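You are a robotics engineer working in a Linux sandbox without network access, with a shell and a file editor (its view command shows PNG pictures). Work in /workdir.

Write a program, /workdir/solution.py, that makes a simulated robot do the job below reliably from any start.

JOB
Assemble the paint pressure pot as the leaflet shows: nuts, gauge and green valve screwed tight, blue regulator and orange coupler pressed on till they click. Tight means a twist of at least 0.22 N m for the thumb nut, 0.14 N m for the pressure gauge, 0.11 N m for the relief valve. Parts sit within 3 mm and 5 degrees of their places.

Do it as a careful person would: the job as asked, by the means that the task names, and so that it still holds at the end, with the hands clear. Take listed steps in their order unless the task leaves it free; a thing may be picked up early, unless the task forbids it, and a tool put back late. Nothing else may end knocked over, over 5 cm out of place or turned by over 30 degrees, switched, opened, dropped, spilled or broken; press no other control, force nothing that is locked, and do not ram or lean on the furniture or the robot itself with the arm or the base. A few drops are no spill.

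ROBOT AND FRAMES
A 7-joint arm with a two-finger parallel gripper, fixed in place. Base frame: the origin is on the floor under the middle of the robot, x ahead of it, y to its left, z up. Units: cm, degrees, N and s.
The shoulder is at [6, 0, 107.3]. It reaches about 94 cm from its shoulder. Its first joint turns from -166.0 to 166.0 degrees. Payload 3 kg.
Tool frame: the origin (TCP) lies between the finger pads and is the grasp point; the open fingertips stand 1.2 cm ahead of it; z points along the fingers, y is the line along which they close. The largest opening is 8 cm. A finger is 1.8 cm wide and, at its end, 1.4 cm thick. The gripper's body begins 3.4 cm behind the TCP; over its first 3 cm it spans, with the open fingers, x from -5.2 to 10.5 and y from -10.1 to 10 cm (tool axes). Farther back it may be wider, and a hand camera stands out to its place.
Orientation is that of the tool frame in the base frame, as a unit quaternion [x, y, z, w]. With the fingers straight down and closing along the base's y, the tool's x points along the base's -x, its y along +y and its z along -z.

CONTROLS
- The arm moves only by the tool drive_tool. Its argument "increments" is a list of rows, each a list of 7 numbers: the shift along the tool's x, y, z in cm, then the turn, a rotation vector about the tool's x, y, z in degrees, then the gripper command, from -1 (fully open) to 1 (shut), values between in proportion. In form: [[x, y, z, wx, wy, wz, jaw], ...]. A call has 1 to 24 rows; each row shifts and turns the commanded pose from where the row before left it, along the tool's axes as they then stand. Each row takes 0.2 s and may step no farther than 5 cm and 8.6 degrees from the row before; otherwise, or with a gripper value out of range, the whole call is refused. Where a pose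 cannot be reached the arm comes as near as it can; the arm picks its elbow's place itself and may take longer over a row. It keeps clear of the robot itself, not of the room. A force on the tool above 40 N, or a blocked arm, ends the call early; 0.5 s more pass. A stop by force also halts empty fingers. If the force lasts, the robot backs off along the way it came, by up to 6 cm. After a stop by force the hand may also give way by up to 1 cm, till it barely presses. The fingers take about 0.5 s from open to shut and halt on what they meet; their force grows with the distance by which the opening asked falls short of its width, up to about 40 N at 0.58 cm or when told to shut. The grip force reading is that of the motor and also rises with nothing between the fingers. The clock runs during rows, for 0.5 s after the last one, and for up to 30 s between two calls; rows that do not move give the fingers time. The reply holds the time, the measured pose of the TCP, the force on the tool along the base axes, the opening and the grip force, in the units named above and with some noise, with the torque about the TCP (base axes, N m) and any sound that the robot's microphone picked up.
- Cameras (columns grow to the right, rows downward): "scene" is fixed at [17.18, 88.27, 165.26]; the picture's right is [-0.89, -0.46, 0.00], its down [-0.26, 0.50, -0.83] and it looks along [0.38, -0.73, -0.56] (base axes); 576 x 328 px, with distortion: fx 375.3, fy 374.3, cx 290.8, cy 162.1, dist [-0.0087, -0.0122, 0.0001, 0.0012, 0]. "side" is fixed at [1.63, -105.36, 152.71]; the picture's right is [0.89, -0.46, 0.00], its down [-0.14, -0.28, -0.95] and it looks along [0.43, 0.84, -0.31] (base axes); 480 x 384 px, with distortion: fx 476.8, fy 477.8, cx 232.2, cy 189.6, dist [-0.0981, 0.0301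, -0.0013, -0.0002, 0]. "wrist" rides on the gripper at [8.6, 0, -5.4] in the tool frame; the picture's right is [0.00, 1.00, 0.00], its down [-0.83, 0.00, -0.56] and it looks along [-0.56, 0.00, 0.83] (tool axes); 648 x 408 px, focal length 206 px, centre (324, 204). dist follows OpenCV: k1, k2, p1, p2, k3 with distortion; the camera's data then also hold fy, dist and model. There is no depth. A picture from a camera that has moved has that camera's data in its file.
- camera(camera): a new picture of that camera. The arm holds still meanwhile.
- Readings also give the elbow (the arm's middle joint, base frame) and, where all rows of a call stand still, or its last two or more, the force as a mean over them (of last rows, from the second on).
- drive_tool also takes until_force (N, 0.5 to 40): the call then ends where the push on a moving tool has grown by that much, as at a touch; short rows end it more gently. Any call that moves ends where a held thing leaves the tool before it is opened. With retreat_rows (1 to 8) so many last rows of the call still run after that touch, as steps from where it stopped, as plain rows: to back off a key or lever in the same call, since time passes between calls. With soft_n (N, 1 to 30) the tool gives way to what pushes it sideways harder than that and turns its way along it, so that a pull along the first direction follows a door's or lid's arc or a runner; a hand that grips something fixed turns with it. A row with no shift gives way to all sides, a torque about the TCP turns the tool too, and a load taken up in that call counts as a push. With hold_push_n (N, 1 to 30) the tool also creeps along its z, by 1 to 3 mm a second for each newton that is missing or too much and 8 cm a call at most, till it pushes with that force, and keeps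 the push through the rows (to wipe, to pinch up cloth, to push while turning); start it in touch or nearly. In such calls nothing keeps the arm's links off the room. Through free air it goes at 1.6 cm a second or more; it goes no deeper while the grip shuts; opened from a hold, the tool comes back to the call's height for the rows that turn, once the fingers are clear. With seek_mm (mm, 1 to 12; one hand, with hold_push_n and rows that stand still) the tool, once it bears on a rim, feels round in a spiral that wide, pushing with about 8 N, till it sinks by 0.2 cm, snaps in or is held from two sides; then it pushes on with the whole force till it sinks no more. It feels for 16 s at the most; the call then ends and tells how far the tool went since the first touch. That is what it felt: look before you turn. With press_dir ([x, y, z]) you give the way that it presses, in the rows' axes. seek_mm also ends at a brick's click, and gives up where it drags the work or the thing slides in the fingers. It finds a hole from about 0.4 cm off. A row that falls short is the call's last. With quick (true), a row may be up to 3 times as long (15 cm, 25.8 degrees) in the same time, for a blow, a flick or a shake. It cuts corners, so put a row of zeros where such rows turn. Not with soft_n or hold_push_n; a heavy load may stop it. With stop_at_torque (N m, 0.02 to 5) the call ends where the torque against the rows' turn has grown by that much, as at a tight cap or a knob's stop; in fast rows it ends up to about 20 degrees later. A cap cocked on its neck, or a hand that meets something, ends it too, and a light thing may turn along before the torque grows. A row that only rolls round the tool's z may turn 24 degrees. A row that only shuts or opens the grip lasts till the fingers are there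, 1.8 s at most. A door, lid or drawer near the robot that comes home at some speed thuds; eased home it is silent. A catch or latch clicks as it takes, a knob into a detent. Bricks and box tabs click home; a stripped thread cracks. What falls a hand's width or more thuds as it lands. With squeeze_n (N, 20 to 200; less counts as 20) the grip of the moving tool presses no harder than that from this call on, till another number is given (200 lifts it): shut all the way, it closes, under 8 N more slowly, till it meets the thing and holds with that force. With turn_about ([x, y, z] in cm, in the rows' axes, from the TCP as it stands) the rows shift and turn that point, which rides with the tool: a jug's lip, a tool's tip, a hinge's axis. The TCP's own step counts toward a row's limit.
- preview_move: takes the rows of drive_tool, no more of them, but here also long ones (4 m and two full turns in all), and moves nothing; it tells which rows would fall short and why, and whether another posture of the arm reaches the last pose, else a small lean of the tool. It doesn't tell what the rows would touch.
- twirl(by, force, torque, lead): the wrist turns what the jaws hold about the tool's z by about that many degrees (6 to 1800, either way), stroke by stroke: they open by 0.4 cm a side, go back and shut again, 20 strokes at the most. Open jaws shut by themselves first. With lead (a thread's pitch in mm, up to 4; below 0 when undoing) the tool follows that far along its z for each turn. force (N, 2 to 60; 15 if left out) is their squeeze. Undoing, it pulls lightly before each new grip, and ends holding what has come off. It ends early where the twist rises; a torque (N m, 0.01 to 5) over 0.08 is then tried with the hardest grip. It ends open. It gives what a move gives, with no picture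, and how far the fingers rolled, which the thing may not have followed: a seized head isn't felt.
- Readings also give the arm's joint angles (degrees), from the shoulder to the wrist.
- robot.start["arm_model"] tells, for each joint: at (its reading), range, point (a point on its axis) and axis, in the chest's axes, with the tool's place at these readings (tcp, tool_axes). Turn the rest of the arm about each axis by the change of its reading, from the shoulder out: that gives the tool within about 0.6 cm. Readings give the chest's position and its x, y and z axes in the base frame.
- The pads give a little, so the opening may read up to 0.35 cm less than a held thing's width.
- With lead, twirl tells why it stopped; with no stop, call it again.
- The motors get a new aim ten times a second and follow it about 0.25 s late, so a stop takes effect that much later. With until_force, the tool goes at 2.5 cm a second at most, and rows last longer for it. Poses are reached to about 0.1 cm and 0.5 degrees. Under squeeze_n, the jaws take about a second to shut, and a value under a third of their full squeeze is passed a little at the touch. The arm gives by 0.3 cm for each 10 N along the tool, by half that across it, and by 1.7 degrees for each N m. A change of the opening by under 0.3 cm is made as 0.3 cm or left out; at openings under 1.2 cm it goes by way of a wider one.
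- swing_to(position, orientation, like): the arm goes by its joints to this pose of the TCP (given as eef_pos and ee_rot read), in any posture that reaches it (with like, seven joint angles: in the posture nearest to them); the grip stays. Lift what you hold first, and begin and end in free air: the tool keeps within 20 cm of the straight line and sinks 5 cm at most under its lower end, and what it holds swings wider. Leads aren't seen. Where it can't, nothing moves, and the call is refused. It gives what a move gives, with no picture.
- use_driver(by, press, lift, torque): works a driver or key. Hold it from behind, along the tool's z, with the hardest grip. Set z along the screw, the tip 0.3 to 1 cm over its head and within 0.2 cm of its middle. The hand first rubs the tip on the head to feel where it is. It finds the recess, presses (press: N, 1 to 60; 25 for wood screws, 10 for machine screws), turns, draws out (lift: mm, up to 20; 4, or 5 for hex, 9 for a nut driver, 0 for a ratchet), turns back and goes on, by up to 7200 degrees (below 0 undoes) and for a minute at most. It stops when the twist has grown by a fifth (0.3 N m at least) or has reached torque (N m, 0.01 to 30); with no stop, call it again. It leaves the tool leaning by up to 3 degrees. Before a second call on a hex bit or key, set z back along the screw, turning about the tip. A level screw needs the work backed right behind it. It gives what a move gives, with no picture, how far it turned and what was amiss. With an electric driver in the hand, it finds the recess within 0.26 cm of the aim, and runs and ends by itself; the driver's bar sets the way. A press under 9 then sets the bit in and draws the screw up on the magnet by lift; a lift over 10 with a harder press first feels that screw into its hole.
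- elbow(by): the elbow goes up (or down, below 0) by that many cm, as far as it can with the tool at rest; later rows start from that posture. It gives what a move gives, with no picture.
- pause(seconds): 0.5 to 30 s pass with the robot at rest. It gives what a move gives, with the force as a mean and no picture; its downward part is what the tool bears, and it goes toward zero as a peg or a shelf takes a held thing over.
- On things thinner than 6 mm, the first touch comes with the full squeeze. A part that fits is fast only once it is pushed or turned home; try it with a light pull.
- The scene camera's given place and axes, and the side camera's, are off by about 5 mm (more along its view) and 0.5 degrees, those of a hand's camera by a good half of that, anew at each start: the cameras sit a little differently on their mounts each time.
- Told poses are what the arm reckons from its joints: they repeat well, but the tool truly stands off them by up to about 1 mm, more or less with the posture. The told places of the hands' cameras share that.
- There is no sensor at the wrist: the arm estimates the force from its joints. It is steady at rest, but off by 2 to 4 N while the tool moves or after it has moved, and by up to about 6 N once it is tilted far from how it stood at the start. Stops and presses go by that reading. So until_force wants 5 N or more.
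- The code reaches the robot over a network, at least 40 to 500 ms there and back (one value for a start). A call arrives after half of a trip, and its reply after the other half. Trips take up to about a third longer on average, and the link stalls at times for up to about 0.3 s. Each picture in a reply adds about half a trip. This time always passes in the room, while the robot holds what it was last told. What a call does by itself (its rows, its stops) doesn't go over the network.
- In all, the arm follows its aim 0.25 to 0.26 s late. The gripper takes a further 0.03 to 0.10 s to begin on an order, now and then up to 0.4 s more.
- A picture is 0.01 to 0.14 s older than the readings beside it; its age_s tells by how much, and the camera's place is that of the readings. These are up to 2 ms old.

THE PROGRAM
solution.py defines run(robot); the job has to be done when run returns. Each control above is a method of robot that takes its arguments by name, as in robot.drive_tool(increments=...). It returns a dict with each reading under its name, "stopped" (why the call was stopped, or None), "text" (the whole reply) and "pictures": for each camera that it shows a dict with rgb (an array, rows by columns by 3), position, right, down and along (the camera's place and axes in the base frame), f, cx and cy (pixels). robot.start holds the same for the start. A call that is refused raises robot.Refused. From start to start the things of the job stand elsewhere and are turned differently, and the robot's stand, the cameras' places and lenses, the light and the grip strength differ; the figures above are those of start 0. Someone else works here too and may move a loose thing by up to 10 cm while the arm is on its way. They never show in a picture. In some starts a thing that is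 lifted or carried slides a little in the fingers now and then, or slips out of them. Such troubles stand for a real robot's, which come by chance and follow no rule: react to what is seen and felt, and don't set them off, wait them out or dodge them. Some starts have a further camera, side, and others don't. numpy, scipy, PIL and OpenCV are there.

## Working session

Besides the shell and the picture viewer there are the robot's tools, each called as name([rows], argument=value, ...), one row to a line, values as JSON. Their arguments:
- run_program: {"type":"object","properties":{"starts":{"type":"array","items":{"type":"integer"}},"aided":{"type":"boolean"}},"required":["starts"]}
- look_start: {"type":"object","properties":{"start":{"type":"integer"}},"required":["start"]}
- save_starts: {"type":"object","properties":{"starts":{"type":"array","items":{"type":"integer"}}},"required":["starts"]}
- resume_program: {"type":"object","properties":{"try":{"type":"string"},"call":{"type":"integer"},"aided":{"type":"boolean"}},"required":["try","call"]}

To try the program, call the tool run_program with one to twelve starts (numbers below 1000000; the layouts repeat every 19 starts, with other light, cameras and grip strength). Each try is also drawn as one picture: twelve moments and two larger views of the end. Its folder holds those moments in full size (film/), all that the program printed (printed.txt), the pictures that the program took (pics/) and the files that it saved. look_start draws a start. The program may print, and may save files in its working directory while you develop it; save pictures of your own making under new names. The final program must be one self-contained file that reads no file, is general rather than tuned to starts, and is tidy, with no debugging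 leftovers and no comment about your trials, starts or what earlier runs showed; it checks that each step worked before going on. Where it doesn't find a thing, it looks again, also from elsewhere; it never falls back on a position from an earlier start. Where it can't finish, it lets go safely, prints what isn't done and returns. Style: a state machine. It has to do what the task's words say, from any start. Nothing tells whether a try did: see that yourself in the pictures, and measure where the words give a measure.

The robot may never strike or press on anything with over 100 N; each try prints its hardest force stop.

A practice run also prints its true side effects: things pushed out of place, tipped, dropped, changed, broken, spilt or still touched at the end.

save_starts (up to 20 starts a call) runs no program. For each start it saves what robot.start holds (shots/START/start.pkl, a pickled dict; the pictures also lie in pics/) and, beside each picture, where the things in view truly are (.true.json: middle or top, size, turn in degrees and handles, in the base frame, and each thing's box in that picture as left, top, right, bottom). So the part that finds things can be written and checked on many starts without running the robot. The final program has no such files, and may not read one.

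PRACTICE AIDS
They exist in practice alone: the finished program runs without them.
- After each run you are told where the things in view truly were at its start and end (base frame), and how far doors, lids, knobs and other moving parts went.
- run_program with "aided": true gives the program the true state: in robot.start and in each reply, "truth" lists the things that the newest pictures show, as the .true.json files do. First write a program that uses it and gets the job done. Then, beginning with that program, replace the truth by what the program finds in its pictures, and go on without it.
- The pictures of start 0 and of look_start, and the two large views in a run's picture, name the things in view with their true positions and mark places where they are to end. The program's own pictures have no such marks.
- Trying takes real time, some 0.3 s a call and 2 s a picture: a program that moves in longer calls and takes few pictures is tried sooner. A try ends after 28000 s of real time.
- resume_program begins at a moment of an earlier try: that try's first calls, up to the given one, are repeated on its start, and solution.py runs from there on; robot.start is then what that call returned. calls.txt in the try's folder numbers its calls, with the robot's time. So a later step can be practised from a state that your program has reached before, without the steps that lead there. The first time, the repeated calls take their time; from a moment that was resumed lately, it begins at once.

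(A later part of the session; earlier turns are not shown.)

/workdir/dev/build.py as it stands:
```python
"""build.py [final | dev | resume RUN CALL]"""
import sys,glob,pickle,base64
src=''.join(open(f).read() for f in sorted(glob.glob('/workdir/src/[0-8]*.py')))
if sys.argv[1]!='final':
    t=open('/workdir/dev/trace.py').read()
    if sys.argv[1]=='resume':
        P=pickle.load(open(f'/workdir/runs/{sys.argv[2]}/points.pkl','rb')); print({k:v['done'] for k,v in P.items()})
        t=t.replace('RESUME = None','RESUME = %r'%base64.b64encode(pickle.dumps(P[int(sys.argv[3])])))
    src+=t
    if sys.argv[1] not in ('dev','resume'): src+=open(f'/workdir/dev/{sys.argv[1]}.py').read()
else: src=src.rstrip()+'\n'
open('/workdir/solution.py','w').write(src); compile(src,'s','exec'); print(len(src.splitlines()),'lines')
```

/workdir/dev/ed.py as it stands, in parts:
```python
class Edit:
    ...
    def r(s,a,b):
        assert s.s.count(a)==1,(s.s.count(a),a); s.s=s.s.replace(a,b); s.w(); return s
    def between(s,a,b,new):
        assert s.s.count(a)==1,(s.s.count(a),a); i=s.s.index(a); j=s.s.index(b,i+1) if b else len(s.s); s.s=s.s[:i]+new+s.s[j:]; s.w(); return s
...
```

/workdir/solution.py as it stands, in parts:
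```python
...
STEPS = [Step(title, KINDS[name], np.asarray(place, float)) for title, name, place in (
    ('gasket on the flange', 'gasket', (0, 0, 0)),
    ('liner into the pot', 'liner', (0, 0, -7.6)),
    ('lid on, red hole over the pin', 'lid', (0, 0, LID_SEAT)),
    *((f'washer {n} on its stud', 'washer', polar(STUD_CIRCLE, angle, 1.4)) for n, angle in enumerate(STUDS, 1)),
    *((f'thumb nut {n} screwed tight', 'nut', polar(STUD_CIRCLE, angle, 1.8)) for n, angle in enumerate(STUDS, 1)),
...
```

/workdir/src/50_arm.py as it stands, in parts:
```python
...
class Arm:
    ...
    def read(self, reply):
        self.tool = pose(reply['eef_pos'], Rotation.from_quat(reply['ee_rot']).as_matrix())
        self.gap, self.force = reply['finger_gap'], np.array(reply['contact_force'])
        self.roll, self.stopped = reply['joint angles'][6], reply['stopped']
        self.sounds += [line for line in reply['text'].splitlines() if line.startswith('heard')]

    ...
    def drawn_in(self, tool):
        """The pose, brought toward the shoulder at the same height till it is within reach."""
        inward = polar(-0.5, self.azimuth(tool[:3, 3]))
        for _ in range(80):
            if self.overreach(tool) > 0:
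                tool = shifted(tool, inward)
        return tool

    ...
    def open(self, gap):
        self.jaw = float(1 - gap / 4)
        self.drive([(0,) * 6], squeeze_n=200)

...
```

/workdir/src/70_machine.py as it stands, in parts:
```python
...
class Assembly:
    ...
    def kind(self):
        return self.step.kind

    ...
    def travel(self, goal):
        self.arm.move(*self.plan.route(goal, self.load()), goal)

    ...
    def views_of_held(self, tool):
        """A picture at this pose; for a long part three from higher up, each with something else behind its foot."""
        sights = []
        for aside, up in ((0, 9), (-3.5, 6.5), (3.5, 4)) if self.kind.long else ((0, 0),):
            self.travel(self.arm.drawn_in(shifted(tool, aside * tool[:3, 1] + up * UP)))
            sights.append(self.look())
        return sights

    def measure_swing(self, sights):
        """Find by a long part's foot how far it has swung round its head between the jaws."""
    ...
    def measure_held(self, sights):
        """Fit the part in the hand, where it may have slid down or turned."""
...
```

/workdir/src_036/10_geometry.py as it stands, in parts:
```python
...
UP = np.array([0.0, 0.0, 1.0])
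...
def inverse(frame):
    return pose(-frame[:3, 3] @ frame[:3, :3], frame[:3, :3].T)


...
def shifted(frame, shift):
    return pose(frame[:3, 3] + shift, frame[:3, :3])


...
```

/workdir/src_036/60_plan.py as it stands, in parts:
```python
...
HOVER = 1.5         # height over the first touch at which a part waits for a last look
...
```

```bash
cd /workdir && cat src/50_arm.py; cat src/20_shapes.py; ls runs/041_start210; cat runs/041_start210/printed.txt | head -50
```

```text
# ---------------------------------------------------------------- the arm

class Trouble(Exception):
    """A step did not go as it should."""


class Arm:
    """Turns poses into rows for the robot, and keeps its latest readings."""

    STEP, TURN, ROLL = 4.0, 8.2, 24.0       # the most in one row: shift, turn, and a roll alone
    TOUCH, LIGHT_TOUCH = 7, 5               # forces that stop a move
    SNAG, SHOVE = 13, 32                    # the same, allowing for a part's weight and for the pot's friction
    MOST_SLANT = 56                         # of the tool against the vertical

    def __init__(self, robot):
        self.robot, self.jaw, self.sounds = robot, -1.0, []
        self.read(robot.start)
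        model = robot.start['arm_model']
        shoulder, elbow, wrist = (np.array(model['point'][index]) for index in (1, 3, 5))
        along = np.array(model['tool_axes'][2])
        self.shoulder = shoulder + robot.start['chest position']
        self.wrist_back = (model['tcp'] - wrist) @ along
        self.wrist_aside = np.linalg.norm(np.cross(model['tcp'] - wrist, along))
        self.upper_arm, self.forearm = np.linalg.norm(elbow - shoulder), np.linalg.norm(wrist - elbow)
        self.roll_range = model['range'][6]

    def read(self, reply):
        self.tool = pose(reply['eef_pos'], Rotation.from_quat(reply['ee_rot']).as_matrix())
        self.gap, self.force = reply['finger_gap'], np.array(reply['contact_force'])
        self.roll, self.stopped = reply['joint angles'][6], reply['stopped']
        self.sounds += [line for line in reply['text'].splitlines() if line.startswith('heard')]

    @property
    def empty(self):
        """Whether the jaws have closed on nothing."""
        return self.gap < 0.15

    def azimuth(self, point):
        return bearing(point - self.shoulder)

    def heading(self, tool):
        """The tool's lean as a rotation vector, and its yaw, which does not jump within the wrist's range."""
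        axis = np.cross(-UP, tool[:3, 2])
        lean = unit(axis) * math.degrees(math.atan2(np.linalg.norm(axis), -tool[2, 2]))
        middle = self.azimuth(tool[:3, 3]) - np.mean(self.roll_range)
        return lean, middle + wrapped(bearing(rotation(-lean) @ -tool[:3, 0]) - middle)

    def roll_at(self, tool):
        """About where the last joint stands at this pose."""
        return self.azimuth(tool[:3, 3]) - self.heading(tool)[1]

    def slant(self, tool):
        return 180 - tilt(tool)

    def wrist(self, tool):
        """From the shoulder to the middle of the wrist, at this pose."""
        along = tool[:3, 2]
        back = tool[:3, 3] - self.wrist_back * along - self.shoulder
        return back - self.wrist_aside * unit(back - (back @ along) * along)

    def overreach(self, tool):
        """By how much the pose lies beyond the arm's reach."""
        return np.linalg.norm(self.wrist(tool)) - (self.upper_arm + self.forearm - 1.3)

    def bend(self, tool):
        """About how far the tool is bent against the line from the elbow to the wrist."""
        wrist = self.wrist(tool)
        length = np.linalg.norm(wrist)
        cosine = (self.forearm ** 2 + length ** 2 - self.upper_arm ** 2) / (2 * self.forearm * length)
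        return math.degrees(math.acos(unit(wrist) @ tool[:3, 2]) - math.acos(min(cosine, 1)))

    def reaches(self, tool):
        return (self.slant(tool) <= self.MOST_SLANT + 0.5 and -44 <= self.overreach(tool) <= 0
                and -8 <= self.bend(tool) <= 150
                and self.roll_range[0] + 24 <= self.roll_at(tool) <= self.roll_range[1] - 24)

    def drawn_in(self, tool):
        """The pose, brought toward the shoulder at the same height till it is within reach."""
        inward = polar(-0.5, self.azimuth(tool[:3, 3]))
        for _ in range(80):
            if self.overreach(tool) > 0:
                tool = shifted(tool, inward)
        return tool

    def between(self, start, goal, step):
        """Poses from the start to the goal, one for each row."""
        (lean, yaw), (goal_lean, goal_yaw) = self.heading(start), self.heading(goal)
        shift = goal[:3, 3] - start[:3, 3]
        count = max(1, math.ceil(np.linalg.norm(shift) / step),
                    math.ceil((np.linalg.norm(goal_lean - lean) + abs(goal_yaw - yaw)) / self.TURN))
        return [pose(start[:3, 3] + share * shift,
                     rotation(lean + share * (goal_lean - lean)) @ spin(yaw + share * (goal_yaw - yaw)) @ DOWN)
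                for share in np.arange(1, count + 1) / count]

    def drive(self, rows, **options):
        for first in range(0, len(rows), 24):
            chunk = [[*map(float, row), self.jaw] for row in rows[first:first + 24]]
            self.read(self.robot.drive_tool(increments=chunk, **options))
            if self.stopped:
                break

    def follow(self, poses, step=STEP, **options):
        """Go through the poses, starting from the measured one."""
        path = [self.tool]
        for goal in poses:
            path += self.between(path[-1], goal, step)
        moves = [inverse(before) @ after for before, after in zip(path, path[1:])]
        self.drive([(*move[:3, 3], *rotation_vector(move[:3, :3])) for move in moves], **options)

    def move(self, *poses, step=STEP, **options):
        """Go through free air; anything that stops the tool is trouble."""
        self.follow(poses, step, **options)
        if self.stopped or np.linalg.norm(self.tool[:3, 3] - poses[-1][:3, 3]) > 1.5:
            raise Trouble(self.stopped or 'the arm fell short')

    def feel(self, *poses, step=0.5, force=TOUCH):
        """Go slowly; True if something was touched on the way."""
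        self.follow(poses, step, until_force=force)
        return bool(self.stopped)

    def creep(self, place):
        """Go to a place close by on the same level, as exactly as the play in the joints allows."""
        for _ in range(5):
            error = (place - self.tool[:3, 3]) * (1, 1, 0)
            if np.linalg.norm(error) > 0.06:
                self.move(shifted(self.tool, 0.8 * error))

    def rise(self, height, way=UP):
        if self.feel(self.drawn_in(shifted(self.tool, height * way)), force=self.SNAG):
            raise Trouble(self.stopped)

    def turn(self, angle, step=ROLL, **options):
        """Roll round the tool's own axis; above zero it turns a screw in."""
        count = max(1, math.ceil(abs(angle) / step))
        self.drive([(0, 0, 0, 0, 0, angle / count)] * count, **options)

    def open(self, gap):
        self.jaw = float(1 - gap / 4)
        self.drive([(0,) * 6], squeeze_n=200)

    def let_go(self, least=0.0):
        """Open the jaws enough to free whatever they may be pressing on."""
        self.open(float(np.clip(self.gap + PLAY * (self.jaw == 1), least, 8)))

    def wait(self):
        self.drive([(0,) * 6] * 3)

    def shut(self, squeeze):
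        self.jaw = 1.0
        self.drive([(0,) * 6], squeeze_n=squeeze)

    def seek(self):
        """Feel round for the hole under what is held."""
        self.drive([(0,) * 6] * 4, hold_push_n=4, seek_mm=3, press_dir=[float(part) for part in -self.tool[2, :3]])

    def peck(self, place):
        """Feel for a hole near the place without dragging what is held: set it down here and there till it sinks."""
        level = self.tool[2, 3] + 0.5
        for offset in [polar(0, 0)] + [polar(0.27, angle) for angle in (0, 180, 60, 240, 120, 300)]:
            self.move(shifted(self.tool, (level - self.tool[2, 3]) * UP))
            self.creep(place + offset)
            if not self.feel(shifted(self.tool, -1.3 * UP), step=0.1, force=self.LIGHT_TOUCH):
                return

    def twirl(self, angle, thread):
        self.read(self.robot.twirl(by=angle, force=15, torque=thread.torque, lead=10 * thread.pitch))
        self.jaw = float(1 - self.gap / 4)


# The pot's frame lies in the middle of its flange, with x away from the red pin.
# A part's frame lies in the middle of its foot.
STUDS, PIN, STUD_CIRCLE = (0, 120, 240), 180, 8.1
GREEN_PORT, WHITE_PORT, BLUE_PORT, PORT_CIRCLE = 180, 60, 300, 4.7
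POT_HEIGHT, LID_SEAT = 9.2, 0.6
FLANGE_COLOUR = np.array([153.0, 142.0, 135.5])

POT = Shape(solid(STEEL, 9.55, -0.1, 0, bore=5.56) + solid(SHADE, 5.56, -0.02, -0.01)
            + solid(UNKNOWN, 9.54, -1.0, -0.1) + solid(UNKNOWN, 6.5, -8.0, -1.0)
            + solid(UNKNOWN, 8.0, -POT_HEIGHT, -8.0)
            + circle_of(STUDS, STUD_CIRCLE, UNKNOWN, 0.4, 0, 2.8) + circle_of([PIN], STUD_CIRCLE, RED, 0.28, 0, 1.7))
GASKET = Shape(solid(RED, 7.53, 0, 0.6, bore=5.88))
LINER = Shape(solid(WHITE, 5.46, 7.5, 9.38, bore=5.0) + solid(SHADE, 5.25, 9.38, 9.39)
              + solid(WHITE, 5.35, 6.0, 7.5, bore=5.0)
              + sum((solid(WHITE, 5.03 + 0.08 * k, 1.5 * k, 1.5 * (k + 1)) for k in range(4)), []))
CLOSED_LID = Shape(solid(STEEL, 9.59, 0.7, 0.8) + solid(UNKNOWN, 9.58, 0, 0.7) + solid(UNKNOWN, 6.3, 0.8, 2.3)
                   + solid(UNKNOWN, 1.55, 2.3, 4.6) + solid(SHADE, 0.62, 4.6, 4.61)
                   + circle_of([PIN], STUD_CIRCLE, RED, 0.88, 0.8, 0.82)
                   + circle_of([GREEN_PORT], PORT_CIRCLE, GREEN, 1.1, 2.3, 2.54)
                   + circle_of([BLUE_PORT], PORT_CIRCLE, BLUE, 1.08, 2.3, 2.54)
                   + circle_of([WHITE_PORT], PORT_CIRCLE, UNKNOWN, 1.1, 2.3, 2.54)
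                   + circle_of([GREEN_PORT, WHITE_PORT], PORT_CIRCLE, UNKNOWN, 0.32, 2.54, 3.4)
                   + circle_of([BLUE_PORT], PORT_CIRCLE, UNKNOWN, 0.5, 2.54, 3.7))
LID = Shape(CLOSED_LID.solids + circle_of(STUDS, STUD_CIRCLE, SHADE, 0.44, 0.8, 0.81))
WASHER = Shape(solid(BRASS, 1.07, 0.09, 0.38))
NUT = Shape(solid(BLACK, 1.38, 1.46, 2.65) + circle_of(range(0, 360, 72), 1.1, BLACK, 0.56, 1.46, 2.65)
            + solid(BLACK, 0.97, 0.06, 1.46))
VALVE = Shape(solid(GREEN, 1.21, 2.75, 3.88) + solid(BRASS, 0.72, 0, 1.0) + solid(BRASS, 0.61, 1.0, 2.75), slack=0.16)
GAUGE = Shape(solid(WHITE, 1.76, 4.4, 4.42) + solid(UNKNOWN, 1.8, 4.15, 4.4) + solid(MIRROR, 2.0, 2.92, 4.15)
              + solid(BRASS, 0.83, 0, 1.15) + solid(BRASS, 0.6, 1.15, 2.92), slack=0.24)
TUBE = Shape(solid(BRASS, 1.05, 11.92, 13.25) + solid(BRASS, 0.33, 13.25, 14.3) + solid(MIRROR, 0.55, 0.15, 11.92),
             slack=0.14)
COUPLER = Shape(solid(ORANGE, 1.0, 0.07, 1.93) + solid(STEEL, 0.32, 1.93, 3.6))
REGULATOR = Shape(solid(BLUE, 1.39, 3.36, 5.02) + solid(BLUE, 1.1, 5.02, 5.3) + solid(BLACK, 1.58, 1.55, 3.36)
                  + solid(BRASS, 1.06, 0.04, 1.55))

# The board's frame lies on its top, under the pot. The leaflet leans back behind the pot.
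BOARD_AREA, BENCH_DEPTH = ((-14, -43), (33, 43)), 5.6
FURNITURE = ((Box((*BOARD_AREA[0], -BENCH_DEPTH), (*BOARD_AREA[1], 0)), pose()),
             (Box((-150, -150, -100), (150, 150, -BENCH_DEPTH)), pose()),
             (Box((13, -21, 0), (33, 21, 4.4)), pose()),
             (Box((0, -21, 0), (15, 21, 36)), pose((13.5, 0, 4.4), rotation((0, 35.5, 0)))))


# ---------------------------------------------------------------- the kit and the leaflet's steps

PLAY = 1.4      # by how much the jaws open wider than what they take

Thread = namedtuple('Thread', 'turns pitch stroke torque squeeze')
Stand = namedtuple('Stand', 'height boxes')


@dataclass(frozen=True, eq=False)
class Kind:
    """How a kind of part looks, is held and goes in."""
    name: str
    shape: Shape
    grip: float             # height of the TCP over the part's foot
    width: float            # between the jaws
    squeeze: float
    entry: float            # height over its seat at which it meets its counterpart
    rest: float = 0.0       # height at which it stops until it is turned or pressed
    wall: float = 0.0       # rings and cups are held by the wall, this far from their axis; they have play
    spare: float = 0.03     # further room to leave under the fingertips as it is let go
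    period: float = 0.0     # angle after which it looks the same again; 0 if it is round
    lying: float = 90.0     # its tilt when it lies on its side
    steady: float = 90.0    # tilt from which it rocks back on its foot
    stand: Stand = Stand(0.0, ())
    thread: Thread = None
    clicks: bool = False

    @property
    def opening(self):
        return self.width + PLAY

    @property
    def keyed(self):
        return self.period == 360

    @property
    def large(self):
        return self.shape.large

    @property
    def long(self):
        """Whether its foot is so far from the jaws that a slight drag tips it in them."""
        return self.grip > 4 * self.width and not self.wall

    @property
    def topples(self):
        return self.steady < 90

    @property
    def flat_topped(self):
        return self.shape.radius[self.shape.high.argmax()] > 0.9

    @property
    def lift(self):
        """How far it has to go straight up to be free of its stand."""
        return max([4.0] + [box.middle[2] + box.half[2] + 1.2 for box in self.stand.boxes])

    def turnings(self, frame):
        """Poses from which a fit has to start if the part's turn is unknown."""
        angles = (0, self.period / 3, -self.period / 3) if self.period and not self.keyed else (0,)
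        return [frame @ pose(axes=spin(angle)) for angle in angles]


RAILS = Stand(0.8, [Box((x - 0.4, -8, -0.8), (x + 0.4, 8, 0)) for x in (-3.8, 3.8)])
PEDESTAL = Stand(0.7, [Box((-0.5, -0.5, -0.7), (0.5, 0.5, 0))])
PEG = Stand(0.0, [Box((-0.2, -0.2, 0), (0.2, 0.2, 0.6))])
BLOCK = Stand(0.0, [Box((-1.4, -1.4, 0), (1.4, 1.4, 4.5))])

KINDS = {kind.name: kind for kind in (
    Kind('lid', LID, 4.1, 3.05, 200, 2.2, period=360),
    Kind('gasket', GASKET, 0.9, 1.6, 25, 2.8, wall=6.7, stand=RAILS),
    Kind('liner', LINER, 9.0, 0.5, 20, 8.2, wall=5.2, spare=0.25, lying=87, steady=35),
    Kind('regulator', REGULATOR, 4.65, 2.9, 200, 1.1, 0.1, steady=15, stand=PEG, clicks=True),
    Kind('gauge', GAUGE, 4.2, 3.95, 30, 0.9, 0.4, steady=10, stand=PEG, thread=Thread(3, 0.1, 288, 0.28, 20)),
    Kind('valve', VALVE, 3.8, 2.45, 30, 0.72, 0.3, lying=80, steady=11, stand=PEG,
         thread=Thread(3, 0.1, 270, 0.23, 30)),
    Kind('coupler', COUPLER, 1.7, 1.95, 200, 1.0, 0.1, steady=30, stand=PEG, clicks=True),
    Kind('tube', TUBE, 13.25, 2.15, 200, 11.8, lying=88, steady=3, stand=BLOCK),
    Kind('nut', NUT, 2.7, 3.1, 30, 1.0, 0.72, period=72, steady=22, thread=Thread(6, 0.125, 288, 0.38, 200)),
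    Kind('washer', WASHER, 0.9, 2.1, 200, 1.4, stand=PEDESTAL))}


@dataclass(frozen=True, eq=False)
class Step:
    title: str
    kind: Kind
    place: np.ndarray       # of the part's foot, in the pot's frame


STEPS = [Step(title, KINDS[name], np.asarray(place, float)) for title, name, place in (
    ('gasket on the flange', 'gasket', (0, 0, 0)),
    ('liner into the pot', 'liner', (0, 0, -7.6)),
    ('lid on, red hole over the pin', 'lid', (0, 0, LID_SEAT)),
    *((f'washer {n} on its stud', 'washer', polar(STUD_CIRCLE, angle, 1.4)) for n, angle in enumerate(STUDS, 1)),
    *((f'thumb nut {n} screwed tight', 'nut', polar(STUD_CIRCLE, angle, 1.8)) for n, angle in enumerate(STUDS, 1)),
    ('green relief valve screwed tight', 'valve', polar(PORT_CIRCLE, GREEN_PORT, 3.2)),
    ('pressure gauge screwed tight', 'gauge', polar(PORT_CIRCLE, WHITE_PORT, 3.2)),
    ('pickup tube through the lid', 'tube', (0, 0, -6.6)),
    ('orange coupler clicked on', 'coupler', (0, 0, 6.8)),
    ('blue regulator clicked on', 'regulator', polar(PORT_CIRCLE, BLUE_PORT, 3.2)))]


calls.txt
film
film.png
log.txt
pics
points.pkl
printed.txt
shots.pkl
solution.py
85 FALSE LEAN -1.5
97 IN after calls 6
125 FALSE LEAN -3.0
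128 CARRY: stopped in row 3: the held thing left the tool; the commanded p
137 VERIFY: the tube is not on its seat
178 A tube is nowhere to be seen.
182 Not done: pickup tube through the lid
calls 182 t 342 cpu 26
```

View /workdir/runs/041_start210/film.png

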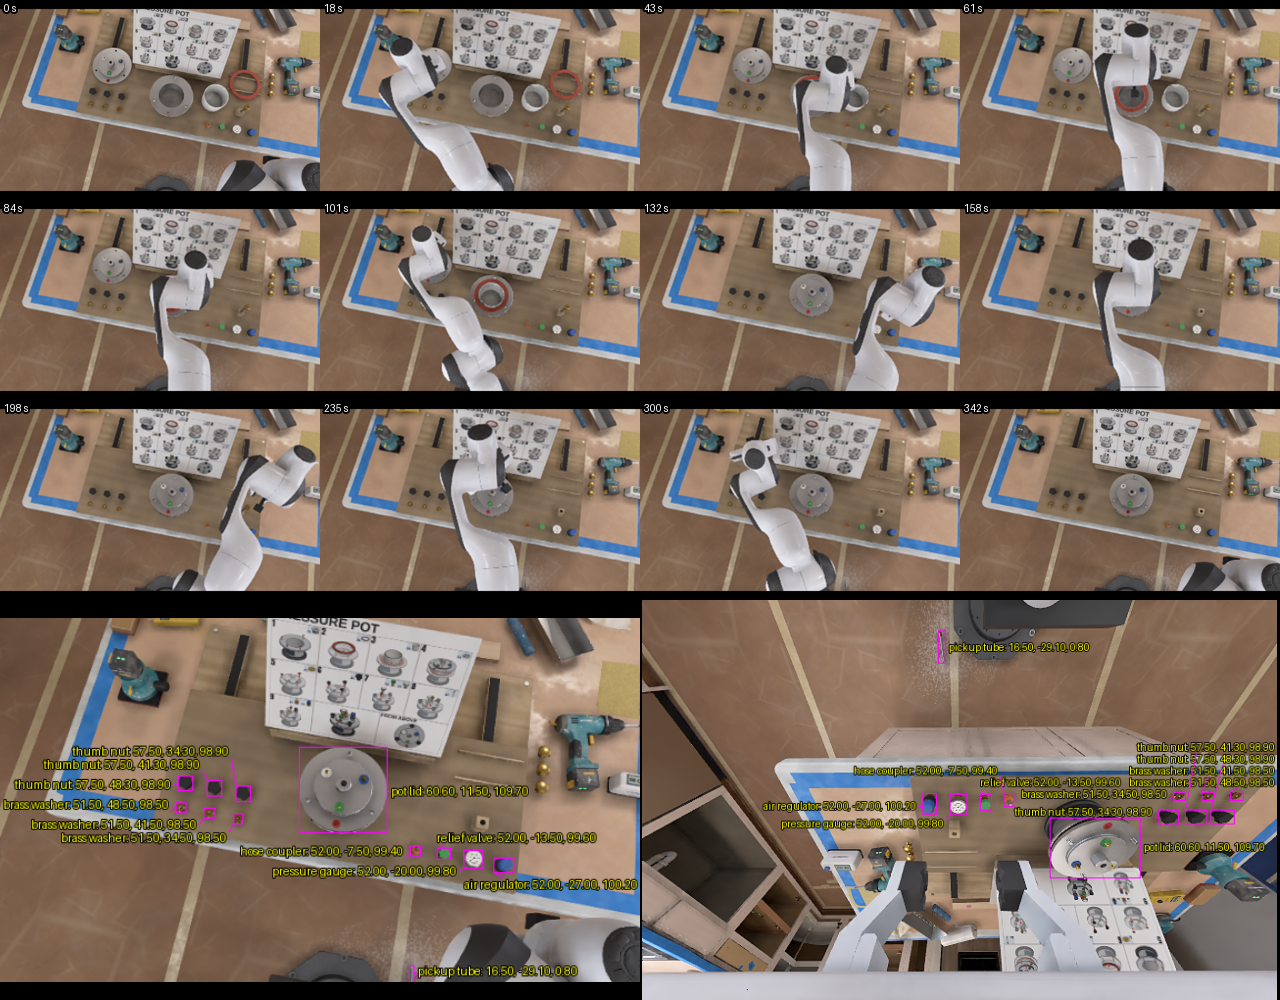

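```bash
cd /workdir; grep -l "left the tool" runs/*/calls.txt 2>/dev/null | wc -l; grep -h "left the tool" runs/*/log.txt | grep '^#' | cut -c1-160 | head -80
```

```text
0
```

```bash
cd /workdir && cat dev/lg.sh; ls runs | awk -F_ '{print $1}' | uniq -c | tr '\n' ' '; echo; for f in runs/0[2-4]*/printed.txt; do n=$(grep -c -i "tube" $f); t=$(grep -i "tube" $f | grep -v "^.*Done" | head -3 | cut -c1-90 | tr '\n' '|'); if [ -n "$t" ]; then echo "$f: $t"; fi; done | head -60
```

```text
# lg.sh RUN from to : compact log between two call numbers
python3 - "$@" <<'P'
import sys,re,glob
f=glob.glob(f'/workdir/runs/{sys.argv[1]}/log.txt')[0]; a,b=int(sys.argv[2]),int(sys.argv[3]); n=0
for l in open(f):
    l=l.strip(); m=re.match(r'#(\d+)',l)
    if m: n=int(m.group(1))
    if not a<=n<=b or l.endswith('picture'): continue
    l=re.sub(r'stopped in row (\d+): the force on the tool changed.*?tool got',r'TOUCH\1',l); l=re.sub(r' \(after.*','',l)
    l=l.replace('until_force','uf').replace('drive ','').replace('minus true','-T').replace('support','s').replace('squeeze_n','sq').replace(', ',' ')
    l=re.sub(r' r\[[-0. ]*\]','',l); l=re.sub(r' d\[[-0. ]*\]','',l); l=re.sub(r'\s+',' ',l).replace('[ ','[').replace(' ]',']')
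    if len(sys.argv)<5: l=re.sub(r' M \[.*?\]','',l)
    l=re.sub(r' t\d+ ',' ',l); l=re.sub(r' j-?\d\.\d\d','',l); l=re.sub(r'(?<![\d])0\.(\d)',r'.\1',l)
    if l.startswith('fit'): l=re.sub(r'\[.*?\] yaw','yaw',l,count=1)
    print(l[:230])
P
      1 002       1 003       1 004       1 005       1 006       1 007       1 008       1 009       1 010       1 011       1 012       1 013       1 014       8 015       1 016       8 017       4 018       8 019       3 020       6 021       6 022       6 026       4 027       8 028       1 029       1 030       1 031       6 032       1 033       1 034       8 035      12 036       2 037       6 038       3 039       6 040       7 041 
runs/020_start57/printed.txt: 168 no tube|
runs/020_start62/printed.txt: 171 tube 0 [ -8.2 -29.5   0.9] 88|
runs/020_start64/printed.txt: 160 no tube|
runs/021_start66/printed.txt: 305 CARRY: practice drop of the tube|335 APPROACH: there is no room to grip the tube|343 APPROACH: there is no room to grip the tube|
runs/021_start67/printed.txt: 299 CARRY: practice drop of the tube|
runs/021_start68/printed.txt: 323 CARRY: practice drop of the tube|
runs/021_start69/printed.txt: 265 CARRY: practice drop of the tube|
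runs/021_start70/printed.txt: 320 CARRY: practice drop of the tube|
runs/021_start71/printed.txt: 299 CARRY: practice drop of the tube|315 APPROACH: there is no room to grip the tube|323 APPROACH: there is no room to grip the tube|
runs/022_start72/printed.txt: 372 CARRY: practice drop of the tube|
runs/022_start73/printed.txt: 372 CARRY: practice drop of the tube|396 SET_DOWN: the tube has left the hand|
runs/022_start74/printed.txt: 342 CARRY: practice drop of the tube|
runs/022_start75/printed.txt: 409 CARRY: practice drop of the tube|678 SKIP tube|
runs/022_start76/printed.txt: 329 CARRY: practice drop of the tube|382 INSERT: the tube does not go in|393 VERIFY: the tube is not on its seat|
runs/035_start184/printed.txt: 457 GRASP: the tube did not come up with the hand|475 GRASP: the tube did not come up with the hand|
runs/036_start203/printed.txt: INSERT: the tube does not go in|INSERT: the tube does not go in|INSERT: the tube does not go in|
runs/036_start204/printed.txt: GRASP: the tube did not come up with the hand|GRASP: the tube did not come up with the hand|
runs/036_start205/printed.txt: GRASP: the tube did not come up with the hand|
runs/036_start208/printed.txt: INSERT: the tube does not go in|INSERT: the tube does not go in|INSERT: the tube does not go in|
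runs/038_start200/printed.txt: 45 VERIFY: the tube is not on its seat|73 VERIFY: the tube is not on its seat|81 RETRIEVE: the jaws closed to 0.67 cm, not on the tube|
runs/038_start207/printed.txt: 44 VERIFY: the tube is not on its seat|70 VERIFY: the tube is not on its seat|78 RETRIEVE: the jaws closed to 0.72 cm, not on the tube|
runs/040_start200/printed.txt: 282 Not done: pressure gauge screwed tight; pickup tube through the lid|
runs/040_start203/printed.txt: 238 INSERT: the tube does not go in|387 CARRY: practice drop of the tube|
runs/040_start205/printed.txt: 301 INSERT: the tube does not go in|346 GRASP: the tube did not come up with the hand|366 CARRY: practice drop of the tube|
runs/040_start206/printed.txt: 338 CARRY: practice drop of the tube|394 A tube is nowhere to be seen.|398 Not done: pickup tube through the lid|
runs/040_start208/printed.txt: 207 SET_DOWN: the tube does not go into its block|244 INSERT: the tube does not go in|281 INSERT: the tube does not go in|
runs/040_start209/printed.txt: 243 INSERT: the tube does not go in|417 SET_DOWN: the tube does not go into its block|439 CARRY: practice drop of the tube|
runs/041_start201/printed.txt: 301 CARRY: practice drop of the tube|
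runs/041_start202/printed.txt: 242 CARRY: practice drop of the tube|323 INSERT: the tube does not go in|
runs/041_start204/printed.txt: 238 CARRY: practice drop of the tube|
runs/041_start207/printed.txt: 257 CARRY: practice drop of the tube|
runs/041_start208/printed.txt: 236 CARRY: practice drop of the tube|310 INSERT: the tube does not go in|
runs/041_start209/printed.txt: 262 CARRY: practice drop of the tube|
runs/041_start210/printed.txt: 137 VERIFY: the tube is not on its seat|178 A tube is nowhere to be seen.|182 Not done: pickup tube through the lid|
```

```bash
cd /workdir && diff src_036/70_machine.py src/70_machine.py; diff src_036/50_arm.py src/50_arm.py; diff src_036/30_vision.py src/30_vision.py; cat dev/tubetest.py
```

```text
316c316
<         """Take the part over its seat, and measure both in one picture."""
---
>         """Take the part over its seat, and measure both there."""
322,324c322,323
<         self.travel(shifted(goal, (self.kind.entry + HOVER) * UP) @ inverse(now.held))
<         sight = self.look()
<         if not self.measure_held(sight):
---
>         sights = self.views_of_held(shifted(goal, (self.kind.entry + HOVER) * UP) @ inverse(now.held))
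>         if not self.measure_held(sights):
327c326
<         if not world.follow_pot(sight, self.in_hand()):
---
>         if not world.follow_pot(sights[-1], self.in_hand()):
335c334,353
<     def measure_held(self, sight):
---
>     def views_of_held(self, tool):
>         """A picture at this pose; for a long part three from higher up, each with something else behind its foot."""
>         sights = []
>         for aside, up in ((0, 9), (-3.5, 6.5), (3.5, 4)) if self.kind.long else ((0, 0),):
>             self.travel(self.arm.drawn_in(shifted(tool, aside * tool[:3, 1] + up * UP)))
>             sights.append(self.look())
>         return sights
> 
>     def measure_swing(self, sights):
>         """Find by a long part's foot how far it has swung round its head between the jaws."""
>         shape, held, angles = self.kind.shape, self.now.held, np.arange(-80, 81) / 4
>         head, sight = pose(carried(held, (shape.low[0] + shape.high[0]) / 2 * UP)), sights[0]
>         swung = head @ [pose(axes=rotation((0, angle, 0))) for angle in angles] @ inverse(head) @ held
>         feet, top = (sight.project((sight.tool @ frames)[..., :3, 3]) for frames in (swung, head))
>         clear = np.linalg.norm(feet - top, axis=1) > 45     # the head does not hide the foot
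>         if clear[len(angles) // 2]:
>             contrast = np.mean([foot_contrast(sight, shape, sight.tool @ swung) for sight in sights], 0)
>             self.now.held = swung[(clear * contrast - 0.06 * np.sqrt(np.abs(angles))).argmax()]
> 
>     def measure_held(self, sights):
337c355,358
<         kind, frame = self.kind, sight.tool @ self.now.held
---
>         kind, sight = self.kind, sights[-1]
>         if kind.long:
>             self.measure_swing(sights)
>         frame = sight.tool @ self.now.held
342c363
<             leeway, spans = (0.08, 0.1, 0.3, 0.6, 0.4 if kind.stand is BLOCK else 1.5, kind.period / 9), (5, 3, 2)
---
>             leeway, spans = (0.08, 0.1, 0.3, 0.6, 0.4 if kind.long else 1.5, kind.period / 9), (5, 3, 2)
345c366
<         changes += [(0.1, pose(axes=rotation((0, angle, 0)))) for angle in (-12, -6, -3, 3, 6, 12)]
---
>         changes += [(0.1, pose(axes=rotation((0, angle, 0)))) for angle in (-12, -6, -3, 3, 6, 12) if not kind.long]
352,354c373,378
<         if found.support >= 0.4:
<             self.now.held = inverse(sight.tool) @ found.frame
<         return found.support >= 0.4
---
>         if found.support < 0.4:
>             return False
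>         self.now.held = inverse(sight.tool) @ found.frame
>         if kind.long:
>             self.measure_swing(sights)
>         return True
360c384
<         tool = self.plan.free_spot(self.step, now.held, tilts)
---
>         tool = self.plan.free_spot(self.step, now.held, tilts[-1:] if kind.long and now.askew else tilts)
363,369c387,392
<         into_block = kind.stand is BLOCK and tilt(tool @ now.held) < 20
<         self.travel(shifted(tool, kind.lift * UP))
<         if not arm.feel(shifted(tool, 1.0 * UP)):
<             arm.feel(shifted(tool, -0.3 * UP), step=0.12, force=arm.LIGHT_TOUCH)
<         elif into_block:
<             arm.seek()
<             arm.feel(shifted(arm.tool, (tool[2, 3] - arm.tool[2, 3]) * UP))
---
>         if kind.stand is BLOCK and tilt(tool @ now.held) < 20:
>             self.into_block(tool @ now.held)
>         else:
>             self.travel(shifted(tool, kind.lift * UP))
>             if not arm.feel(shifted(tool, 1.0 * UP)):
>                 arm.feel(shifted(tool, -0.3 * UP), step=0.12, force=arm.LIGHT_TOUCH)
378a402,416
>     def into_block(self, frame):
>         """Stand the tube in its block, at this pose."""
>         arm, now, lift = self.arm, self.now, self.kind.lift * UP
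>         self.measure_held(self.views_of_held(shifted(frame, lift) @ inverse(now.held)))
>         tool = frame @ inverse(now.held)
>         self.travel(shifted(tool, lift))
>         arm.creep(tool[:3, 3])
>         if arm.feel(shifted(arm.tool, -2 * UP), step=0.1, force=arm.LIGHT_TOUCH):
>             arm.peck(tool[:3, 3])
>         arm.feel(shifted(arm.tool, (tool[2, 3] - 0.2 - arm.tool[2, 3]) * UP), step=0.25)
>         if arm.tool[2, 3] > tool[2, 3] + 2:
>             now.askew = True
>             arm.rise(2)
>             raise Trouble(f'the {self.kind.name} does not go into its block')
> 
398,400c436,442
<             arm.seek()
<             if apart(arm.tool, tool) < 0.7:
<                 self.sink((end + 0.6, end), hanging)
---
>             if not kind.long:
>                 arm.seek()
>             elif self.height() > kind.entry - 1:
>                 arm.peck(tool[:3, 3])
>             for _ in range(3 if kind.long else 1):
>                 if apart(arm.tool, tool) < 0.7 and self.height() > lowest:
>                     self.sink((end + 0.6, end), hanging)
155a156,164
>     def peck(self, place):
>         """Feel for a hole near the place without dragging what is held: set it down here and there till it sinks."""
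>         level = self.tool[2, 3] + 0.5
>         for offset in [polar(0, 0)] + [polar(0.27, angle) for angle in (0, 180, 60, 240, 120, 300)]:
>             self.move(shifted(self.tool, (level - self.tool[2, 3]) * UP))
>             self.creep(place + offset)
>             if not self.feel(shifted(self.tool, -1.3 * UP), step=0.1, force=self.LIGHT_TOUCH):
>                 return
> 
256a257,270
> def foot_contrast(sight, shape, frames):
>     """For each pose of a rod, how clearly the picture shows its foot end there, and its sides go no farther."""
>     eye, outlines = sight.frame[:3, 3], []
>     for frame in frames:
>         facing = bearing(carried(inverse(frame), eye))
>         outlines.append(carried(frame, [
>             [polar(shape.radius[-1] + out, facing + angle, shape.low[-1] - 1.5 * out) for angle in range(-60, 61, 24)]
>             + [polar(shape.radius[-1] + out, facing + side, height) for heights in ((0.5, 2), (-1.2, -2.7))
>                for side in (-86, 86) for height in np.linspace(*heights, 6)] for out in (-0.13, 0.13)]))
>     inside, outside = (sight.sample(sight.project(points)) for points in np.swapaxes(outlines, 0, 1))
>     change = ((outside - inside).reshape(len(frames), 5, 6, 3).mean(2) ** 2).sum(2)
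>     return change / (change + 12 ** 2) @ (1, 0.25, 0.25, -0.25, -0.25)
> 
> 

# practice only: the tube goes in several times, with wrong beliefs about its lean and its seat
STEPS[:] = [STEPS[0], STEPS[1], STEPS[2], STEPS[11]]
CYCLES = 3
_init = Traced.__init__
def _new(s, robot):
    _init(s, robot); s.cycle = 0; s.dropped = False
    s.rng = np.random.default_rng(int(robot.start['pictures']['wrist']['rgb'].sum()))
Traced.__init__ = _new
_grasp, _insert, _release, _travel = Traced.grasp, Traced.insert, Traced.release, Traced.travel
def grasp(s):
    lean = 0
    if s.kind.long and s.cycle < CYCLES and not s.now.part.toppled:
        lean = s.rng.choice([-11, -6, -3, -1.5, 1.5, 3, 6, 11]); s.now.grip = s.now.grip._replace(tool=s.now.grip.tool @ pose(axes=rotation((0, lean, 0))))
    state = _grasp(s)
    if lean and state is State.CARRY:
        s.now.held = pose(axes=rotation((0, lean, 0))) @ s.now.held; print('FALSE LEAN', lean)
    return state
def insert(s):
    if s.kind.long and s.cycle % 2 and not s.now.misses:
        off = polar(0.3, s.rng.uniform(0, 360)); s.now.goal = shifted(s.now.goal, off); print('FALSE AIM', off)
    n = _spy.n; state = _insert(s)
    if s.kind.long: print('IN after calls', _spy.n - n)
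    return state
def release(s):
    if not s.kind.long or s.cycle >= CYCLES: return _release(s)
    s.cycle += 1; s.now.tries = 1; s.arm.rise(s.kind.entry + HOVER)
    return State.SET_DOWN
def travel(s, goal):
    arm = s.arm
    if s.at != 'carry' or not s.kind.long or s.cycle < CYCLES or s.dropped: return _travel(s, goal)
    s.dropped = True
    path = [arm.tool]
    for g in [*s.plan.route(goal, s.load()), goal]: path += arm.between(path[-1], g, arm.STEP)
    far = [i for i, p in enumerate(path[:22]) if i > 1 and apart(p @ s.now.held, s.world.pot) > 18] or [1]
    cut = far[int(len(far) * s.rng.random() ** 0.5)]
    moves = [inverse(a) @ b for a, b in zip(path, path[1:])][:cut + 1]
    rows = [[*map(float, m[:3, 3]), *map(float, rotation_vector(m[:3, :3])), 1.0 if i < cut - 1 else 1 - (s.kind.opening + 1) / 4] for i, m in enumerate(moves)]
    arm.read(s.robot.drive_tool(increments=rows + [[0] * 6 + rows[-1][6:]] * 2))
    arm.shut(200)
    raise Trouble(f'practice drop of the {s.kind.name}')
Traced.grasp, Traced.insert, Traced.release, Traced.travel = grasp, insert, release, travel
```

```bash
cd /workdir && for f in runs/0[2-4]*/printed.txt; do if grep -q -E "left the tool|left the hand" $f; then echo "$f: $(grep -E 'left the tool|left the hand' $f | cut -c1-40 | tr '\n' '|') => $(grep -E 'Not done|assembled' $f | cut -c1-70)"; fi; done; echo; for f in runs/0{19,21,26,27,28,32,35,36}*/printed.txt; do echo "$f $(grep -E 'Not done|assembled' $f | cut -c1-80)"; done | grep -v assembled
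```

```text
runs/021_start70/printed.txt: 114 CARRY: stopped in row 14: the held t| => 435 The pot is assembled.
runs/022_start73/printed.txt: 396 SET_DOWN: the tube has left the hand| => 507 The pot is assembled.
runs/022_start75/printed.txt: 712 CARRY: stopped in row 8: the held th| => 802 The pot is assembled.
runs/022_start76/printed.txt: 132 CARRY: stopped in row 4: the held th|385 CARRY: stopped in row 16: the held t| => 562 The pot is assembled.
runs/026_start131/printed.txt: 152 CARRY: stopped in row 7: the held th|413 CARRY: stopped in row 5: the held th|458 SET_DOWN: stopped in row 5: the held| => 650 The pot is assembled.
runs/036_start209/printed.txt: CARRY: stopped in row 4: the held thing | => The pot is assembled.
runs/036_start211/printed.txt: CARRY: stopped in row 13: the held thing| => The pot is assembled.
runs/040_start205/printed.txt: 394 SET_DOWN: stopped in row 4: the held| => 529 Not done: pickup tube through the lid
runs/041_start201/printed.txt: 145 CARRY: stopped in row 13: the held t| => 403 The pot is assembled.
runs/041_start210/printed.txt: 128 CARRY: stopped in row 3: the held th| => 182 Not done: pickup tube through the lid

runs/019_start62/printed.txt 467 Not done: pickup tube through the lid; orange coupler clicked on; blue
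runs/019_start63/printed.txt 455 Not done: pickup tube through the lid; orange coupler clicked on; blue
runs/036_start203/printed.txt Not done: pickup tube through the lid; orange coupler clicked on; blue regulator
```

```bash
cd /workdir && for s in 200 201 202 203 204 205 206 207 208 209 210 211; do echo "== $s"; grep -v '^Done' runs/036_start$s/printed.txt | cut -c1-110 | uniq -c | head -12; done
```

```text
== 200
      1 The pot is assembled.
== 201
      1 The pot is assembled.
== 202
      1 The pot is assembled.
== 203
      4 INSERT: the tube does not go in
      1 VERIFY: the tube is not on its seat
      1 RETRIEVE: stopped in row 3: the force on the tool changed by as much as was asked; the commanded pose now lies
      1 A tube is nowhere to be seen.
      1 Not done: pickup tube through the lid; orange coupler clicked on; blue regulator clicked on
== 204
      2 GRASP: the tube did not come up with the hand
      1 The pot is assembled.
== 205
      1 GRASP: the tube did not come up with the hand
      1 The pot is assembled.
== 206
      1 The pot is assembled.
== 207
      1 The pot is assembled.
== 208
      1 GRASP: the nut did not come up with the hand
      1 GRASP: the gauge did not come up with the hand
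      7 INSERT: the tube does not go in
      1 The pot is assembled.
== 209
      1 CARRY: stopped in row 4: the held thing left the tool; the commanded pose is now the measured one
      1 The pot is assembled.
== 210
      1 GRASP: the lid did not come up with the hand
      1 INSERT: the nut does not go in
      1 The pot is assembled.
== 211
      1 CARRY: stopped in row 13: the held thing left the tool; the commanded pose is now the measured one
      1 The pot is assembled.
```

```bash
cd /workdir && cp -r src src_041 && cat dev/ed.py && python3 - <<'P'
exec(open('/workdir/dev/ed.py').read())
e=Edit('70')
e.r('''        sights = self.views_of_held(shifted(goal, (self.kind.entry + HOVER) * UP) @ inverse(now.held))
        if not self.measure_held(sights):
            now.askew = True
            raise''','''        over = shifted(goal, (self.kind.entry + HOVER) * UP) @ inverse(now.held)
        sights = self.views_of_held(over, swung=self.kind.long and now.misses > 0)
        if not self.measure_held(sights):
            now.askew, now.misses = now.misses > 0 or not self.kind.long, now.misses + 1
            raise''')
e.between('    def views_of_held(self, tool):','            self.travel(self.arm.drawn_in(shifted(tool, aside','''    def views_of_held(self, tool, swung):
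        """A picture at this pose; of a long part that may have swung, three with different things behind its foot."""
        sights = []
        for aside, up in ((0, 9), (-3.5, 6.5), (3.5, 4)) if swung else ((0, 0),):
''')
e.r('''        if kind.long:
            self.measure_swing(sights)
        frame =''','''        if len(sights) > 1:
            self.measure_swing(sights)
        frame =''')
e.r('''        if kind.long:
            self.measure_swing(sights)
        return True''','''        if len(sights) > 1:
            self.measure_swing(sights)
        return True''')
e.r('self.views_of_held(shifted(frame, lift) @ inverse(now.held)))','self.views_of_held(shifted(frame, lift) @ inverse(now.held), swung=True))')
P
diff src_041/70_machine.py src/70_machine.py; grep -n "views_of_held\|measure_held" dev/*.py | head
```

```text
class Edit:
    def __init__(s,n):
        import glob; s.p=glob.glob(f'/workdir/src/{n}*.py')[0] if not n.startswith('/') else n; s.s=open(s.p).read()
    def r(s,a,b):
        assert s.s.count(a)==1,(s.s.count(a),a); s.s=s.s.replace(a,b); s.w(); return s
    def between(s,a,b,new):
        assert s.s.count(a)==1,(s.s.count(a),a); i=s.s.index(a); j=s.s.index(b,i+1) if b else len(s.s); s.s=s.s[:i]+new+s.s[j:]; s.w(); return s
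    def w(s): open(s.p,'w').write(s.s)
322c322,323
<         sights = self.views_of_held(shifted(goal, (self.kind.entry + HOVER) * UP) @ inverse(now.held))
---
>         over = shifted(goal, (self.kind.entry + HOVER) * UP) @ inverse(now.held)
>         sights = self.views_of_held(over, swung=self.kind.long and now.misses > 0)
324c325
<             now.askew = True
---
>             now.askew, now.misses = now.misses > 0 or not self.kind.long, now.misses + 1
334,335c335,336
<     def views_of_held(self, tool):
<         """A picture at this pose; for a long part three from higher up, each with something else behind its foot."""
---
>     def views_of_held(self, tool, swung):
>         """A picture at this pose; of a long part that may have swung, three with different things behind its foot."""
337c338
<         for aside, up in ((0, 9), (-3.5, 6.5), (3.5, 4)) if self.kind.long else ((0, 0),):
---
>         for aside, up in ((0, 9), (-3.5, 6.5), (3.5, 4)) if swung else ((0, 0),):
356c357
<         if kind.long:
---
>         if len(sights) > 1:
376c377
<         if kind.long:
---
>         if len(sights) > 1:
405c406
<         self.measure_held(self.views_of_held(shifted(frame, lift) @ inverse(now.held)))
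---
>         self.measure_held(self.views_of_held(shifted(frame, lift) @ inverse(now.held), swung=True))
dev/final_036.py:1637:        if not self.measure_held(sight):
dev/final_036.py:1648:    def measure_held(self, sight):
dev/trace.py:52:    def measure_held(s, sights):
dev/trace.py:53:        before = s.now.held; ok = super().measure_held(sights); sight = sights[-1]
```

```bash
cd /workdir && python3 - <<'P'
s=open('dev/tubetest.py').read()
s=s.replace("STEPS[:] = [STEPS[0], STEPS[1], STEPS[2], STEPS[11]]","STEPS[:] = [STEPS[0], STEPS[1], STEPS[2], STEPS[9], STEPS[10], STEPS[11]]")
s=s.replace("s.dropped = False","s.dropped = True")
open('dev/tubetest2.py','w').write(s)
P
python3 dev/build.py tubetest2 && python3 -c "import ast;ast.parse(open('solution.py').read())"
```

```text
2180 lines
```

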